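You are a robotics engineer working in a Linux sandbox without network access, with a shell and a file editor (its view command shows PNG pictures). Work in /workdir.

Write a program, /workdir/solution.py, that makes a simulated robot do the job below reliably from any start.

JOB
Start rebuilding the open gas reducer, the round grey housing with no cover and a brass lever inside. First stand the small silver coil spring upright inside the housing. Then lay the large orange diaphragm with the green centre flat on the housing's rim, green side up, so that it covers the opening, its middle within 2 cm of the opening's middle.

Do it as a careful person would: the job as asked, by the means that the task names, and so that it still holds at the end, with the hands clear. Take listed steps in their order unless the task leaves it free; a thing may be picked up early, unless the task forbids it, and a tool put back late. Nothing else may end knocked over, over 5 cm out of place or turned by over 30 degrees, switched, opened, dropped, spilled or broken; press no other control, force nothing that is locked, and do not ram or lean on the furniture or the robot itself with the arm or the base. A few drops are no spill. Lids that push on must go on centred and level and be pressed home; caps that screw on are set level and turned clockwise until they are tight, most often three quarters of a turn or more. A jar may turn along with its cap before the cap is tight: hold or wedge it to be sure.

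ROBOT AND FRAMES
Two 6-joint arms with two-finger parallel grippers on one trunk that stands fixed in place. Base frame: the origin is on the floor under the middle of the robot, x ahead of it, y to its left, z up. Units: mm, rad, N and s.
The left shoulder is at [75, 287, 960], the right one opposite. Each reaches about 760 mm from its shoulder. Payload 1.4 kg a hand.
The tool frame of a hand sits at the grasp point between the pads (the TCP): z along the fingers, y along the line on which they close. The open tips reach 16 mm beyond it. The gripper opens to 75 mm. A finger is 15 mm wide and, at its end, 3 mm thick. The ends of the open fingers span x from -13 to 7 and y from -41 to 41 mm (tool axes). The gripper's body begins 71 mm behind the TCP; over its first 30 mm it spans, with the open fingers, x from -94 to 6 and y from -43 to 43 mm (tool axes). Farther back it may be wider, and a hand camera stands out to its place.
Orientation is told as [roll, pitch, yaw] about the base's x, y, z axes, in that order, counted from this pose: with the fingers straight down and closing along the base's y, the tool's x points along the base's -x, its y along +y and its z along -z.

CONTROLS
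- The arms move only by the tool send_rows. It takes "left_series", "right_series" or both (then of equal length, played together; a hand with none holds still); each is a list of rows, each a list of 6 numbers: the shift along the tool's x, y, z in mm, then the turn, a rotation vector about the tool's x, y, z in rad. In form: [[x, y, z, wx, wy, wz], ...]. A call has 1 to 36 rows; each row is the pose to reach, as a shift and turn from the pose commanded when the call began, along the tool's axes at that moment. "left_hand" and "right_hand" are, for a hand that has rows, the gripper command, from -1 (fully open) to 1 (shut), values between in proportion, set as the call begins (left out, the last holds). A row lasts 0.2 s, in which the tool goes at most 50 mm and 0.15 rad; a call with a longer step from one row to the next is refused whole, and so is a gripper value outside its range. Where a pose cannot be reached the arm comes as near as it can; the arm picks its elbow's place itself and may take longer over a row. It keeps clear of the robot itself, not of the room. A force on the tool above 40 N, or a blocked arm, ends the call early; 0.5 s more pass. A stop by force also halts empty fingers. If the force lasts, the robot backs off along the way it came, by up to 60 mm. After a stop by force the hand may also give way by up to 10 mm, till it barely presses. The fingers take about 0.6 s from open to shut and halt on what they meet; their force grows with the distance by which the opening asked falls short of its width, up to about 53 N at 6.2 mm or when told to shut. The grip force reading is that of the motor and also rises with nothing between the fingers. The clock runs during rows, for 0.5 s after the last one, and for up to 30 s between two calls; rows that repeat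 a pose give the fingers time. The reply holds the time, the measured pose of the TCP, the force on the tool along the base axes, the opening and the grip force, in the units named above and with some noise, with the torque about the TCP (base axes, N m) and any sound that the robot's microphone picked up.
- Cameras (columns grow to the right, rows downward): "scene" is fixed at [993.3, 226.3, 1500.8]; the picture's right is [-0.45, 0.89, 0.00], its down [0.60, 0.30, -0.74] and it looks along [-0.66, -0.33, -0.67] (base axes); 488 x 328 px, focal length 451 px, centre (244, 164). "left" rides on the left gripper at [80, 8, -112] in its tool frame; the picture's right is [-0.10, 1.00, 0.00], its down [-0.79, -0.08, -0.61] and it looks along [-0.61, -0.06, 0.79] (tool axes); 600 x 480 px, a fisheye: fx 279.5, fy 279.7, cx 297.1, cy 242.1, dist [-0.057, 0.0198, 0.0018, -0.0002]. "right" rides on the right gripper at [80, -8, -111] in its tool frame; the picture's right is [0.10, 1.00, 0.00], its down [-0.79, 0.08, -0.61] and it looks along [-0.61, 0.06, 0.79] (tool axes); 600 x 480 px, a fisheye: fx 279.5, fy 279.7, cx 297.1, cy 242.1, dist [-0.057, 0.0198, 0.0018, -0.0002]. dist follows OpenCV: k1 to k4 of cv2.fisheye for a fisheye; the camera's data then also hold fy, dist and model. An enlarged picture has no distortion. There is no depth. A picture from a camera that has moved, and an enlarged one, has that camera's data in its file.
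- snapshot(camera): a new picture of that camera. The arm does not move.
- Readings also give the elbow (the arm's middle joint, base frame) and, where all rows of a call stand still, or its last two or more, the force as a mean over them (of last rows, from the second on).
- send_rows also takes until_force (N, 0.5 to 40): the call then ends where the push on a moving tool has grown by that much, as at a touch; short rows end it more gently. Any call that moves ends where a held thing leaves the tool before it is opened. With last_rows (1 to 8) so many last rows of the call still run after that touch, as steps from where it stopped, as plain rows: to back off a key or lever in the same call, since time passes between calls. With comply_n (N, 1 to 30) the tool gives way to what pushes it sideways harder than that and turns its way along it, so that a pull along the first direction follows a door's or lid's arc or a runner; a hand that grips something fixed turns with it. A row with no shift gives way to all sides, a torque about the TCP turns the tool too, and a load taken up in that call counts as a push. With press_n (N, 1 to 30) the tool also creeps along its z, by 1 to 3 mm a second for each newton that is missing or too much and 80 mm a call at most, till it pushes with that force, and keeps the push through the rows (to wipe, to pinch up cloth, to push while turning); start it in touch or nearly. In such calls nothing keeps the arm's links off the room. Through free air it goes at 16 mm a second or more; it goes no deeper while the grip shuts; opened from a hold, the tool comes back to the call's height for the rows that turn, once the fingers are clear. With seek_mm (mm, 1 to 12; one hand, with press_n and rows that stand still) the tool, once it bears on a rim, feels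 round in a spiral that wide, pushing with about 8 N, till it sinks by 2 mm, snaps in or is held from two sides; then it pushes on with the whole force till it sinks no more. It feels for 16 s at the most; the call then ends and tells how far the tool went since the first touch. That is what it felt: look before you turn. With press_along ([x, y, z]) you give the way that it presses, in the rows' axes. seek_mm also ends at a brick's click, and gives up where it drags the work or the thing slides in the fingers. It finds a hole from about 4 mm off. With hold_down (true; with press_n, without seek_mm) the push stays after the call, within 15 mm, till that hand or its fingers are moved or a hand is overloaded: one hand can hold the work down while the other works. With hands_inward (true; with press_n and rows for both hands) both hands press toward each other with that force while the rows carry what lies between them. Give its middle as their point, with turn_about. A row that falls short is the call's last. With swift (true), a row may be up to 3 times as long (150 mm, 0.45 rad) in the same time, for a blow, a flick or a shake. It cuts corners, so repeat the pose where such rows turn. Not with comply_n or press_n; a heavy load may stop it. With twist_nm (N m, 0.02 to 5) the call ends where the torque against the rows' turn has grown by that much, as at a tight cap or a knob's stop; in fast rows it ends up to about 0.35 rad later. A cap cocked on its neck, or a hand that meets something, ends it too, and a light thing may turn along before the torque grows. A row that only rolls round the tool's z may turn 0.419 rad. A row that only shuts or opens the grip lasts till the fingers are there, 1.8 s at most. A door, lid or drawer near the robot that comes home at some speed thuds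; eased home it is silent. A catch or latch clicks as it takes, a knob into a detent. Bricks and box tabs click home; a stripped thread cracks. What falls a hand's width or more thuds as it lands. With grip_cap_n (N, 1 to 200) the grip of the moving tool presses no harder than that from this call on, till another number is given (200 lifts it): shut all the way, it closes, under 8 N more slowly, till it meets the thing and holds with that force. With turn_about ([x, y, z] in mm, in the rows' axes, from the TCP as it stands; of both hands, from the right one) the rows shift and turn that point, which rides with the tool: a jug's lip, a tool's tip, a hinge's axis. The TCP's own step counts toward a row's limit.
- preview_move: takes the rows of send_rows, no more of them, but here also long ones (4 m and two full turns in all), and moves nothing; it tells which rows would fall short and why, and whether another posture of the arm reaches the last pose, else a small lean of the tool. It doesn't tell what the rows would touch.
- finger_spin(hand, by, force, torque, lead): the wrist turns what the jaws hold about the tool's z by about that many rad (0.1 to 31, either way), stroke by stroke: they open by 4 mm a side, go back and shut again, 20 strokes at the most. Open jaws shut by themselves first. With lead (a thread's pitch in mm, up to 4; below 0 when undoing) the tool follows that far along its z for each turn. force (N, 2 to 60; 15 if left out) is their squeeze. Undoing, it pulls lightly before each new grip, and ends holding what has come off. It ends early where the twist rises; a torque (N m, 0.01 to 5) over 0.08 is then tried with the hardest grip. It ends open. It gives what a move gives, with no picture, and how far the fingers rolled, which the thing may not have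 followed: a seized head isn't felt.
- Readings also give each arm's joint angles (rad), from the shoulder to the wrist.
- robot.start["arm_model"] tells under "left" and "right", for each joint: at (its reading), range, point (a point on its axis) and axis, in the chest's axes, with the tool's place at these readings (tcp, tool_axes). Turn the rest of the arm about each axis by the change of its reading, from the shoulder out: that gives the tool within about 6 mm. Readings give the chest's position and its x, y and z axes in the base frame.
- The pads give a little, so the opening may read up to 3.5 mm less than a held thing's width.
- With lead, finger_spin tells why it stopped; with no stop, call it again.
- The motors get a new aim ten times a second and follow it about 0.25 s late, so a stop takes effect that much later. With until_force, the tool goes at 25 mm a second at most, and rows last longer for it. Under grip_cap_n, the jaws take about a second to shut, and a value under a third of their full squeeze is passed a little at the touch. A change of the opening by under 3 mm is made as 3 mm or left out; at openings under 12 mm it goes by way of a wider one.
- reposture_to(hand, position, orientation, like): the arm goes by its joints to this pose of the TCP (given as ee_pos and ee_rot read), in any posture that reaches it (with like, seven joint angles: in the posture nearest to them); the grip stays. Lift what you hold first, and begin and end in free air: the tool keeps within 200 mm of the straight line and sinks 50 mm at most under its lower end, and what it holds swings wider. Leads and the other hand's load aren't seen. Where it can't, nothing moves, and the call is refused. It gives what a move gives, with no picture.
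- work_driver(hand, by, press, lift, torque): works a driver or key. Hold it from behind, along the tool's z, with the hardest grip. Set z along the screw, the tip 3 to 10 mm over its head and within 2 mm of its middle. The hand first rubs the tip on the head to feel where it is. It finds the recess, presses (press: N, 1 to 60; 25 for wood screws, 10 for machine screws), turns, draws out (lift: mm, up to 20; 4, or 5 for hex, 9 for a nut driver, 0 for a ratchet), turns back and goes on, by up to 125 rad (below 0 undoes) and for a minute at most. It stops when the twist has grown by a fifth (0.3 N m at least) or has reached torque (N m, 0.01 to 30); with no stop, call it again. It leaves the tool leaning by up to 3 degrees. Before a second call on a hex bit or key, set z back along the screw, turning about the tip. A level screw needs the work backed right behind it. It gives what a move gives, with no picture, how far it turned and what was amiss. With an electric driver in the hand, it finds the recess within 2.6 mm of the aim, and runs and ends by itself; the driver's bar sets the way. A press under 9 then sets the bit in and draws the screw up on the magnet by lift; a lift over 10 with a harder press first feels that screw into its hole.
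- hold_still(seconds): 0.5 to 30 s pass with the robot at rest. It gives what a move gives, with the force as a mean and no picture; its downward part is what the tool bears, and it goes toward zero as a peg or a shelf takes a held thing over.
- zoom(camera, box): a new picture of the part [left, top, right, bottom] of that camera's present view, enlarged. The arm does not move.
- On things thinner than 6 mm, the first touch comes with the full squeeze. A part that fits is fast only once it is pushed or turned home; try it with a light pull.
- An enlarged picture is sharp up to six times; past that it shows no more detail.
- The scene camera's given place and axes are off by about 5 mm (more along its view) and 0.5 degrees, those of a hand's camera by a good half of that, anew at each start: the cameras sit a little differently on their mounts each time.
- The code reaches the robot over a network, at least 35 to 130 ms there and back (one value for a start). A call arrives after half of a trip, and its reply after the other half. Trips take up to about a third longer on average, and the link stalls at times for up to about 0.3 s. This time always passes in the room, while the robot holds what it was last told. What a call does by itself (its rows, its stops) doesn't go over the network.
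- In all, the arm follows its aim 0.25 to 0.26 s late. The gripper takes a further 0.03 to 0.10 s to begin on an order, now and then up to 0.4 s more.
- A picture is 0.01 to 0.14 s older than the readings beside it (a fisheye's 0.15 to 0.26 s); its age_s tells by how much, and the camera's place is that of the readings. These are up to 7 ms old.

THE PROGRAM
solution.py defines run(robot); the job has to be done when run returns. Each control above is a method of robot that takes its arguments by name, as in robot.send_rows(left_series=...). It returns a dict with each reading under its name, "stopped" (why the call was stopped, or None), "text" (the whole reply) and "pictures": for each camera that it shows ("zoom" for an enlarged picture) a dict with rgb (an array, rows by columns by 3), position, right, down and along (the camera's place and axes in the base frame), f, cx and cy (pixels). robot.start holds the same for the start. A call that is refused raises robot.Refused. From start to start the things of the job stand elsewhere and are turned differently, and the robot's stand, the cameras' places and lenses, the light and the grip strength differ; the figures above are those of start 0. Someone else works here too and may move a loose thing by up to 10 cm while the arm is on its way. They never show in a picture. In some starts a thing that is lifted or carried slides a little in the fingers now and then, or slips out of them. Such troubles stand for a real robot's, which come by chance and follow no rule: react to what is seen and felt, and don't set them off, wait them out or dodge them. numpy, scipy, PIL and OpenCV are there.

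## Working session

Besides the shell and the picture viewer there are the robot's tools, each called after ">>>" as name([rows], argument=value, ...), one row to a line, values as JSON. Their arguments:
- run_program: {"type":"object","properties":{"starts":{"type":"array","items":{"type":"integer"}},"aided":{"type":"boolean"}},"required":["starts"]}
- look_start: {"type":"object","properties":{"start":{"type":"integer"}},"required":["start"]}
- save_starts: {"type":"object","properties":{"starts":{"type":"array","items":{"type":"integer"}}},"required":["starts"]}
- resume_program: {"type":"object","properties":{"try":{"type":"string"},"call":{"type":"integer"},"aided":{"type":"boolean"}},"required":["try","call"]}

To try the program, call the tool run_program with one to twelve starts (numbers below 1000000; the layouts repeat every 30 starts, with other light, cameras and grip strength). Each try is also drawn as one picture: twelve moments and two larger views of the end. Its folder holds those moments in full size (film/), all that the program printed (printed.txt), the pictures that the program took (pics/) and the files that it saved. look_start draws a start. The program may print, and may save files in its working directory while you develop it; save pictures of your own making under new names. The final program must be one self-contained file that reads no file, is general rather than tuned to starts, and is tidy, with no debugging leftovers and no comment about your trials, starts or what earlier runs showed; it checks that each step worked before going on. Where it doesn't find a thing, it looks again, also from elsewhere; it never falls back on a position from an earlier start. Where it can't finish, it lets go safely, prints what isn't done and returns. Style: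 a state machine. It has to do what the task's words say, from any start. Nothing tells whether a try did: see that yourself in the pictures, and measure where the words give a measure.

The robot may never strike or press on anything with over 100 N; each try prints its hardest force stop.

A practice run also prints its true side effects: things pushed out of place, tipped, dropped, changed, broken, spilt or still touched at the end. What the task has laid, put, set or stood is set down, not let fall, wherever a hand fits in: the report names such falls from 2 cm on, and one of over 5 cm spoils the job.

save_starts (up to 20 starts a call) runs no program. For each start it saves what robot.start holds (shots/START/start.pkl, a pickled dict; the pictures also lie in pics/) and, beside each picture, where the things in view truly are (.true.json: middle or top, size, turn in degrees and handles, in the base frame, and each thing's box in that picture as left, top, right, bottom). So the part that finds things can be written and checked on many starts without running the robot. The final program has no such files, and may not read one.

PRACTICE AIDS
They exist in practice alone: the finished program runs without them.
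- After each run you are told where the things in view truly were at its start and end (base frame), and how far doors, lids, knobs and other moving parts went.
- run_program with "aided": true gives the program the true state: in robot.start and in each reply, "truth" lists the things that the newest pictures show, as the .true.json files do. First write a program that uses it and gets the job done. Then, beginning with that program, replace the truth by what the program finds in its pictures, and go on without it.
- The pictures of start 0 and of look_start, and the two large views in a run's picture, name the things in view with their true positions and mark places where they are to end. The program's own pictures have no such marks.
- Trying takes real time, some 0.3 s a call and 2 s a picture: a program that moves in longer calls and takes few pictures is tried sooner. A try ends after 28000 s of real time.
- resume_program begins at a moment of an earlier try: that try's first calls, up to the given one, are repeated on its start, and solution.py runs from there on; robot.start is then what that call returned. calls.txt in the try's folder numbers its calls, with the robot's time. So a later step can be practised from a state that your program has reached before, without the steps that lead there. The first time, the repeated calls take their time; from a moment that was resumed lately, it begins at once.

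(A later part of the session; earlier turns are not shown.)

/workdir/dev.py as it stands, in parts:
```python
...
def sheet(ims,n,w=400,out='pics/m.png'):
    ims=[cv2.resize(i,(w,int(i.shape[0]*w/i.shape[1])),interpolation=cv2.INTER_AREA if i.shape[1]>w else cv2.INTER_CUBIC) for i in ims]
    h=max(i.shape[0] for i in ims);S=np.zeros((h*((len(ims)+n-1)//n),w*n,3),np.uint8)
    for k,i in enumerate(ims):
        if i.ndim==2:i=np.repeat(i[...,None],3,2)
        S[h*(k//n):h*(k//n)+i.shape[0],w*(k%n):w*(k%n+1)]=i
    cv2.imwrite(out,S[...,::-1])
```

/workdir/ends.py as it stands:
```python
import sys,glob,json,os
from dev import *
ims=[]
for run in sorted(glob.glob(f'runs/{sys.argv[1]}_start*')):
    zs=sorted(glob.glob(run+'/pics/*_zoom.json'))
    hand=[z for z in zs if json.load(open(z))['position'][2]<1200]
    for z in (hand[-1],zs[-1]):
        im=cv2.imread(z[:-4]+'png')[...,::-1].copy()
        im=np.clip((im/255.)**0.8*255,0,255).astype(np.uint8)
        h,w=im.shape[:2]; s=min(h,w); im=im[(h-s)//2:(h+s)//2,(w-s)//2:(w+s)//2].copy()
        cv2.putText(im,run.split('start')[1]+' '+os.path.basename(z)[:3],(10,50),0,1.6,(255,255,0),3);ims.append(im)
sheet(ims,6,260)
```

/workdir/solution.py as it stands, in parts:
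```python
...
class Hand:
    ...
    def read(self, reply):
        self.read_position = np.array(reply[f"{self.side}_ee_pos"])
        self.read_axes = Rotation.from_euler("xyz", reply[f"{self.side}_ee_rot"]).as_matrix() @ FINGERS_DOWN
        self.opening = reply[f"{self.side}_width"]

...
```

>>> run_program(starts=[121,122,123,124,125,126,127,128,129])

```text
start 121: the program ran to its end; ended at 120 s after 80 calls; force stops 0; side effects: none; picture: runs/033_start121/film.png
truly, at the start (base frame, mm): idle spring middle [428.0, -165.0, 808.0], turned -172.0 degrees; reducer two top [467.0, 130.0, 830.0], turned -101.0 degrees; orange diaphragm middle [532.0, -175.0, 808.0], turned -92.0 degrees; open reducer rim top [467.0, 130.0, 854.0], turned -66.0 degrees; reducer valve lever middle [469.0, 142.0, 840.0], turned to -0.0 degrees (shut 0.0, open 14.0); flat gas reducer middle [470.0, 113.0, 827.0], turned -101.0 degrees; thread tape spool middle [695.0, -240.0, 813.0], turned -80.0 degrees
truly, at the end (base frame, mm): idle spring middle [496.0, 114.0, 838.0], turned -160.0 degrees; reducer two top [467.0, 130.0, 830.0], turned -101.0 degrees; orange diaphragm middle [463.0, 129.0, 863.0], turned -48.0 degrees; open reducer rim top [467.0, 130.0, 854.0], turned -66.0 degrees; reducer valve lever middle [469.0, 142.0, 840.0], turned to -0.0 degrees (shut 0.0, open 14.0); flat gas reducer middle [470.0, 113.0, 827.0], turned -101.0 degrees; teal solenoid coil middle [695.0, -352.0, 825.0], turned -125.0 degrees; hex key middle [675.0, -481.0, 807.0], turned -88.0 degrees
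truly, parts that move: reducer valve lever turns from 0 (shut) to 14 (open) degrees: -0 at the start, -0 to -0 on the way, -0 at the end
Done: the spring stands in the housing and the diaphragm lies on its rim.

start 122: the program ran to its end; ended at 121 s after 81 calls; force stops 0; side effects: none; picture: runs/033_start122/film.png
truly, at the start (base frame, mm): idle spring middle [429.0, -171.0, 808.0], turned -8.0 degrees; reducer two top [506.0, 214.0, 830.0], turned -11.0 degrees; orange diaphragm middle [522.0, -61.0, 808.0], turned 77.0 degrees; open reducer rim top [506.0, 214.0, 854.0], turned 24.0 degrees; reducer valve lever middle [494.0, 216.0, 840.0], turned to -0.0 degrees (shut 0.0, open 14.0); flat gas reducer middle [523.0, 217.0, 827.0], turned -11.0 degrees; hex key middle [675.0, -481.0, 807.0], turned -88.0 degrees
truly, at the end (base frame, mm): reducer two top [506.0, 214.0, 830.0], turned -11.0 degrees; orange diaphragm middle [505.0, 220.0, 863.0], turned 97.0 degrees; open reducer rim top [506.0, 214.0, 854.0], turned 24.0 degrees; flat gas reducer middle [523.0, 217.0, 827.0], turned -11.0 degrees; teal solenoid coil middle [695.0, -352.0, 825.0], turned -125.0 degrees; hex key middle [675.0, -481.0, 807.0], turned -88.0 degrees; thread tape spool middle [695.0, -240.0, 813.0], turned -80.0 degrees
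truly, parts that move: reducer valve lever turns from 0 (shut) to 14 (open) degrees: -0 at the start, -0 to -0 on the way, -0 at the end; probe rod slides from -85 (shut) to 0 (open) mm: -0 at the start, -0 to -0 on the way, -0 at the end
Done: the spring stands in the housing and the diaphragm lies on its rim.

start 123: the program ran to its end; ended at 176 s after 119 calls; force stops 0; side effects: none; picture: runs/033_start123/film.png
truly, at the start (base frame, mm): idle spring middle [418.0, -123.0, 808.0], turned 40.0 degrees; reducer two top [452.0, 242.0, 830.0], turned -94.0 degrees; orange diaphragm middle [529.0, -139.0, 808.0], turned 97.0 degrees; open reducer rim top [452.0, 242.0, 854.0], turned -59.0 degrees; reducer valve lever middle [453.0, 254.0, 840.0], turned to -0.0 degrees (shut 0.0, open 14.0); flat gas reducer middle [457.0, 225.0, 827.0], turned -94.0 degrees; hex key middle [675.0, -431.0, 807.0], turned -88.0 degrees
truly, at the end (base frame, mm): reducer two top [452.0, 242.0, 830.0], turned -94.0 degrees; orange diaphragm middle [452.0, 248.0, 863.0], turned 147.0 degrees; open reducer rim top [452.0, 242.0, 854.0], turned -59.0 degrees; flat gas reducer middle [457.0, 225.0, 827.0], turned -94.0 degrees; hex key middle [675.0, -431.0, 807.0], turned -88.0 degrees; teal solenoid coil middle [695.0, -302.0, 825.0], turned -125.0 degrees
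truly, parts that move: reducer valve lever turns from 0 (shut) to 14 (open) degrees: -0 at the start, -0 to -0 on the way, -0 at the end
Done: the spring stands in the housing and the diaphragm lies on its rim.

start 124: the program ran to its end; ended at 133 s after 91 calls; force stops 0; side effects: none; picture: runs/033_start124/film.png
truly, at the start (base frame, mm): idle spring middle [432.0, -103.0, 808.0], turned 142.0 degrees; reducer two top [531.0, 70.0, 830.0], turned 87.0 degrees; orange diaphragm middle [530.0, -110.0, 808.0], turned -90.0 degrees; open reducer rim top [531.0, 70.0, 854.0], turned 122.0 degrees; reducer valve lever middle [530.0, 58.0, 840.0], turned to -0.0 degrees (shut 0.0, open 14.0); flat gas reducer middle [525.0, 86.0, 827.0], turned 87.0 degrees
truly, at the end (base frame, mm): idle spring middle [563.0, 78.0, 838.0], turned -179.0 degrees; reducer two top [531.0, 70.0, 830.0], turned 87.0 degrees; orange diaphragm middle [526.0, 74.0, 863.0], turned -65.0 degrees; open reducer rim top [531.0, 70.0, 854.0], turned 122.0 degrees; flat gas reducer middle [525.0, 86.0, 827.0], turned 87.0 degrees; reducer valve lever middle [530.0, 58.0, 840.0], turned to -0.0 degrees (shut 0.0, open 14.0); teal solenoid coil middle [695.0, -352.0, 825.0], turned -125.0 degrees; hex key middle [675.0, -481.0, 807.0], turned -88.0 degrees; thread tape spool middle [695.0, -240.0, 813.0], turned -80.0 degrees
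truly, parts that move: reducer valve lever turns from 0 (shut) to 14 (open) degrees: -0 at the start, -0 to -0 on the way, -0 at the end
Done: the spring stands in the housing and the diaphragm lies on its rim.

start 125: the program ran to its end; ended at 154 s after 113 calls; force stops 0; side effects: none; picture: runs/033_start125/film.png
truly, at the start (base frame, mm): idle spring middle [419.0, -125.0, 808.0], turned 75.0 degrees; reducer two top [463.0, 168.0, 830.0], turned -7.0 degrees; orange diaphragm middle [538.0, -77.0, 808.0], turned -10.0 degrees; open reducer rim top [463.0, 168.0, 854.0], turned 28.0 degrees; reducer valve lever middle [451.0, 169.0, 840.0], turned to -0.0 degrees (shut 0.0, open 14.0); flat gas reducer middle [480.0, 173.0, 827.0], turned -7.0 degrees; hex key middle [675.0, -531.0, 807.0], turned -88.0 degrees
truly, at the end (base frame, mm): reducer two top [463.0, 168.0, 830.0], turned -7.0 degrees; orange diaphragm middle [463.0, 173.0, 863.0], turned 11.0 degrees; open reducer rim top [463.0, 168.0, 854.0], turned 28.0 degrees; flat gas reducer middle [480.0, 173.0, 827.0], turned -7.0 degrees; thread tape spool middle [695.0, -290.0, 813.0], turned -80.0 degrees; teal solenoid coil middle [695.0, -402.0, 825.0], turned -125.0 degrees
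truly, parts that move: reducer valve lever turns from 0 (shut) to 14 (open) degrees: -0 at the start, -0 to -0 on the way, -0 at the end
Done: the spring stands in the housing and the diaphragm lies on its rim.

start 126: the program ran to its end; ended at 167 s after 117 calls; force stops 0; side effects: none; picture: runs/033_start126/film.png
truly, at the start (base frame, mm): idle spring middle [444.0, 12.0, 808.0], turned 24.0 degrees; reducer two top [512.0, 176.0, 830.0], turned 83.0 degrees; orange diaphragm middle [495.0, -195.0, 808.0], turned -36.0 degrees; open reducer rim top [512.0, 176.0, 854.0], turned 118.0 degrees; reducer valve lever middle [511.0, 164.0, 840.0], turned to -0.0 degrees (shut 0.0, open 14.0); flat gas reducer middle [508.0, 193.0, 827.0], turned 83.0 degrees
truly, at the end (base frame, mm): reducer two top [512.0, 176.0, 830.0], turned 83.0 degrees; orange diaphragm middle [509.0, 173.0, 863.0], turned 16.0 degrees; open reducer rim top [512.0, 176.0, 854.0], turned 118.0 degrees; flat gas reducer middle [508.0, 193.0, 827.0], turned 83.0 degrees; teal solenoid coil middle [695.0, -352.0, 825.0], turned -125.0 degrees; hex key middle [675.0, -481.0, 807.0], turned -88.0 degrees; thread tape spool middle [695.0, -240.0, 813.0], turned -80.0 degrees
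truly, parts that move: reducer valve lever turns from 0 (shut) to 14 (open) degrees: -0 at the start, -0 to -0 on the way, -0 at the end; probe rod slides from -85 (shut) to 0 (open) mm: -0 at the start, -0 to -0 on the way, -0 at the end
Done: the spring stands in the housing and the diaphragm lies on its rim.

start 127: the program ran to its end; ended at 155 s after 112 calls; force stops 0; side effects: none; picture: runs/033_start127/film.png
truly, at the start (base frame, mm): idle spring middle [408.0, -160.0, 808.0], turned 6.0 degrees; reducer two top [471.0, 151.0, 830.0], turned -49.0 degrees; orange diaphragm middle [541.0, -116.0, 808.0], turned -26.0 degrees; open reducer rim top [471.0, 151.0, 854.0], turned -14.0 degrees; reducer valve lever middle [463.0, 160.0, 840.0], turned to -0.0 degrees (shut 0.0, open 14.0); flat gas reducer middle [486.0, 143.0, 827.0], turned -49.0 degrees
truly, at the end (base frame, mm): reducer two top [471.0, 151.0, 830.0], turned -49.0 degrees; orange diaphragm middle [470.0, 157.0, 863.0], turned 7.0 degrees; open reducer rim top [471.0, 151.0, 854.0], turned -14.0 degrees; flat gas reducer middle [486.0, 143.0, 827.0], turned -49.0 degrees; teal solenoid coil middle [695.0, -352.0, 825.0], turned -125.0 degrees; hex key middle [675.0, -481.0, 807.0], turned -88.0 degrees; thread tape spool middle [695.0, -240.0, 813.0], turned -80.0 degrees
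truly, parts that move: reducer valve lever turns from 0 (shut) to 14 (open) degrees: -0 at the start, -0 to -0 on the way, -0 at the end
Done: the spring stands in the housing and the diaphragm lies on its rim.

start 128: the program ran to its end; ended at 156 s after 108 calls; force stops 0; side effects: none; picture: runs/033_start128/film.png
truly, at the start (base frame, mm): idle spring middle [469.0, -53.0, 808.0], turned -26.0 degrees; reducer two top [548.0, 120.0, 830.0], turned 179.0 degrees; orange diaphragm middle [454.0, -173.0, 808.0], turned 156.0 degrees; open reducer rim top [548.0, 120.0, 854.0], turned -146.0 degrees; flat gas reducer middle [532.0, 114.0, 827.0], turned 179.0 degrees; reducer valve lever middle [560.0, 120.0, 840.0], turned to -0.0 degrees (shut 0.0, open 14.0)
truly, at the end (base frame, mm): reducer two top [548.0, 120.0, 830.0], turned 179.0 degrees; orange diaphragm middle [548.0, 124.0, 863.0], turned -170.0 degrees; open reducer rim top [548.0, 120.0, 854.0], turned -146.0 degrees; flat gas reducer middle [532.0, 114.0, 827.0], turned 179.0 degrees; teal solenoid coil middle [695.0, -352.0, 825.0], turned -125.0 degrees; hex key middle [675.0, -481.0, 807.0], turned -88.0 degrees; thread tape spool middle [695.0, -240.0, 813.0], turned -80.0 degrees
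truly, parts that move: reducer valve lever turns from 0 (shut) to 14 (open) degrees: -0 at the start, -0 to -0 on the way, -0 at the end
Done: the spring stands in the housing and the diaphragm lies on its rim.

start 129: the program ran to its end; ended at 148 s after 102 calls; force stops 0; side effects: none; picture: runs/033_start129/film.png
truly, at the start (base frame, mm): idle spring middle [369.0, -132.0, 808.0], turned 140.0 degrees; reducer two top [445.0, 203.0, 830.0], turned 137.0 degrees; orange diaphragm middle [499.0, -91.0, 808.0], turned 93.0 degrees; open reducer rim top [445.0, 203.0, 854.0], turned 172.0 degrees; reducer valve lever middle [454.0, 195.0, 840.0], turned to -0.0 degrees (shut 0.0, open 14.0); flat gas reducer middle [429.0, 209.0, 827.0], turned 137.0 degrees
truly, at the end (base frame, mm): reducer two top [445.0, 203.0, 830.0], turned 137.0 degrees; orange diaphragm middle [444.0, 210.0, 863.0], turned 132.0 degrees; open reducer rim top [445.0, 203.0, 854.0], turned 172.0 degrees; flat gas reducer middle [429.0, 209.0, 827.0], turned 137.0 degrees; teal solenoid coil middle [645.0, -352.0, 825.0], turned -125.0 degrees; hex key middle [625.0, -481.0, 807.0], turned -88.0 degrees; thread tape spool middle [645.0, -240.0, 813.0], turned -80.0 degrees; black knurled idle screw middle [707.0, -281.0, 912.0], turned 168.0 degrees; cotton waste wad middle [672.0, 408.0, 820.0]
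truly, parts that move: reducer valve lever turns from 0 (shut) to 14 (open) degrees: -0 at the start, -0 to -0 on the way, -0 at the end; probe rod slides from -85 (shut) to 0 (open) mm: -0 at the start, -0 to -0 on the way, -0 at the end
Trouble in carry: stopped in row 18 (left hand): the held thing left the tool; the commanded pose is now the measured one
Done: the spring stands in the housing and the diaphragm lies on its rim.
```

```bash
cd /workdir && for s in 103 109 104; do echo $s; ls runs/031_start$s/pics | grep png | sed 's/.png//' | tr '\n' ' '; echo; done
```

```text
103
000_left 000_right 000_scene 002_zoom 005_zoom 006_scene 007_zoom 008_zoom 011_left 012_zoom 017_zoom 020_zoom 027_zoom 034_left 037_left 051_zoom 053_left 054_left 060_left 064_left 071_left 076_left 083_scene 084_zoom 087_left 088_left 091_left 094_left 103_left 106_left 109_left 112_left 122_left 128_scene 129_zoom 
109
000_left 000_right 000_scene 002_zoom 005_zoom 006_scene 007_zoom 008_zoom 011_left 012_zoom 015_zoom 018_left 019_zoom 020_zoom 021_zoom 024_left 025_zoom 028_zoom 031_zoom 035_zoom 042_left 045_left 060_zoom 062_left 063_left 068_left 070_left 080_left 092_scene 093_zoom 096_left 097_left 100_left 103_left 109_left 120_scene 121_zoom 123_left 124_left 128_left 130_left 139_left 142_left 146_left 150_left 159_left 164_scene 165_zoom 
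104
000_left 000_right 000_scene 002_zoom 005_zoom 006_scene 007_zoom 008_zoom 011_left 012_zoom 015_zoom 018_left 019_zoom 021_left 022_zoom 026_right 027_zoom 031_zoom 033_zoom 038_zoom 055_zoom 061_left 062_zoom 066_zoom 068_zoom 075_zoom 081_left 087_left 089_left 104_zoom 109_right 110_right 117_right 120_right 127_right 131_right 144_right 150_left 151_left 155_left 157_left 164_left 167_left 170_left 175_left 184_left 189_scene 190_zoom 
```

```bash
cd /workdir && python3 - <<'E'
import re
s=open('ends.py').read().replace("sorted(glob.glob(f'runs/{sys.argv[1]}_start*'))","sorted(glob.glob(f'runs/{sys.argv[1]}_start*'))").replace("sheet(ims,6,260)","sheet(ims,6,240)")
open('ends.py','w').write(s)
E
python3 ends.py '03[23]'; cp pics/m.png pics/ends_32_33.png; ls runs/033_start129/pics | grep png | sed 's/.png//' | tr '\n' ' '; cmp solution.py runs/033_start129/solution.py && echo same
python3 - <<'E'
import glob,os,sys
sys.path.insert(0,'/workdir'); os.chdir('/workdir')
from dev import *
ims=[]
for run in ('031_start103','031_start109','033_start129'):
    sc=sorted(glob.glob(f'runs/{run}/pics/*_scene.png'))[2:-1]
    for f in sc:
        k=int(os.path.basename(f)[:3])
        before=[g for g in sorted(glob.glob(f'runs/{run}/pics/*_left.png')) if int(os.path.basename(g)[:3])<k][-1]
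        for g in (before,f):
            im=cv2.imread(g)[...,::-1].copy()
            cv2.putText(im,run[-3:]+' '+os.path.basename(g)[:-4],(10,30),0,1,(255,255,0),2);ims.append(im)
sheet(ims,4,390)
E
```

```text
000_left 000_right 000_scene 002_zoom 005_zoom 006_scene 007_zoom 008_zoom 011_left 012_zoom 015_zoom 018_zoom 023_zoom 030_left 036_left 050_zoom 053_left 054_left 057_left 060_left 068_left 072_left 080_scene 081_zoom 084_left 085_left 089_left 091_left 098_left 101_left 104_left 108_left 116_left 121_scene 122_zoom same
```

View /workdir/pics/ends_32_33.png

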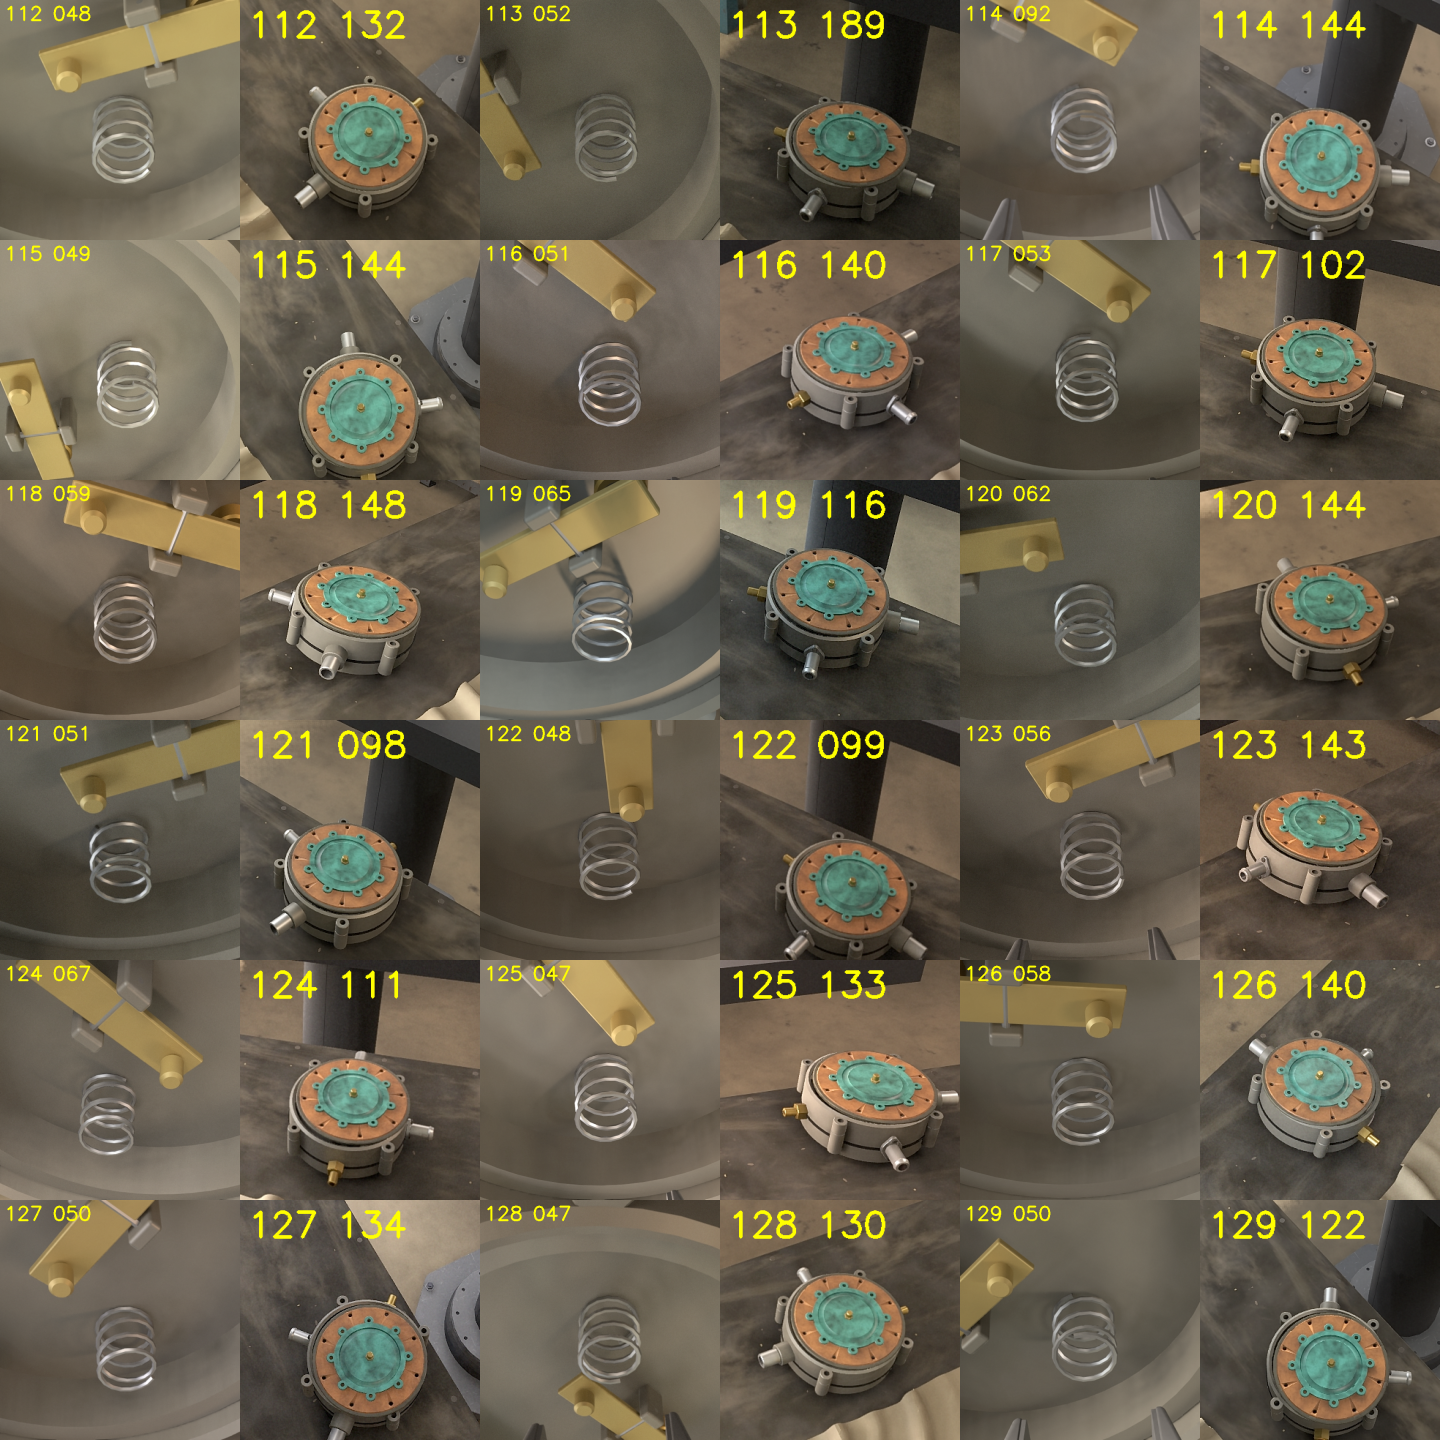

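View /workdir/pics/m.png

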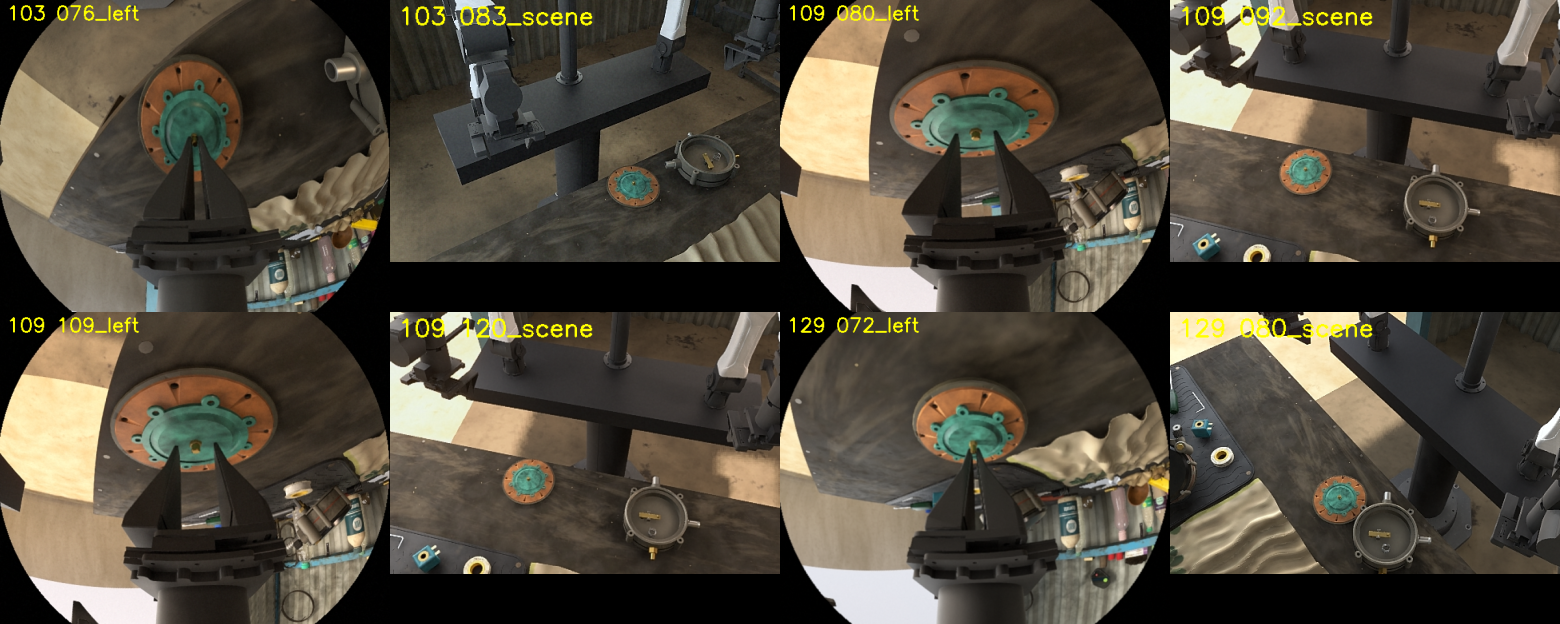

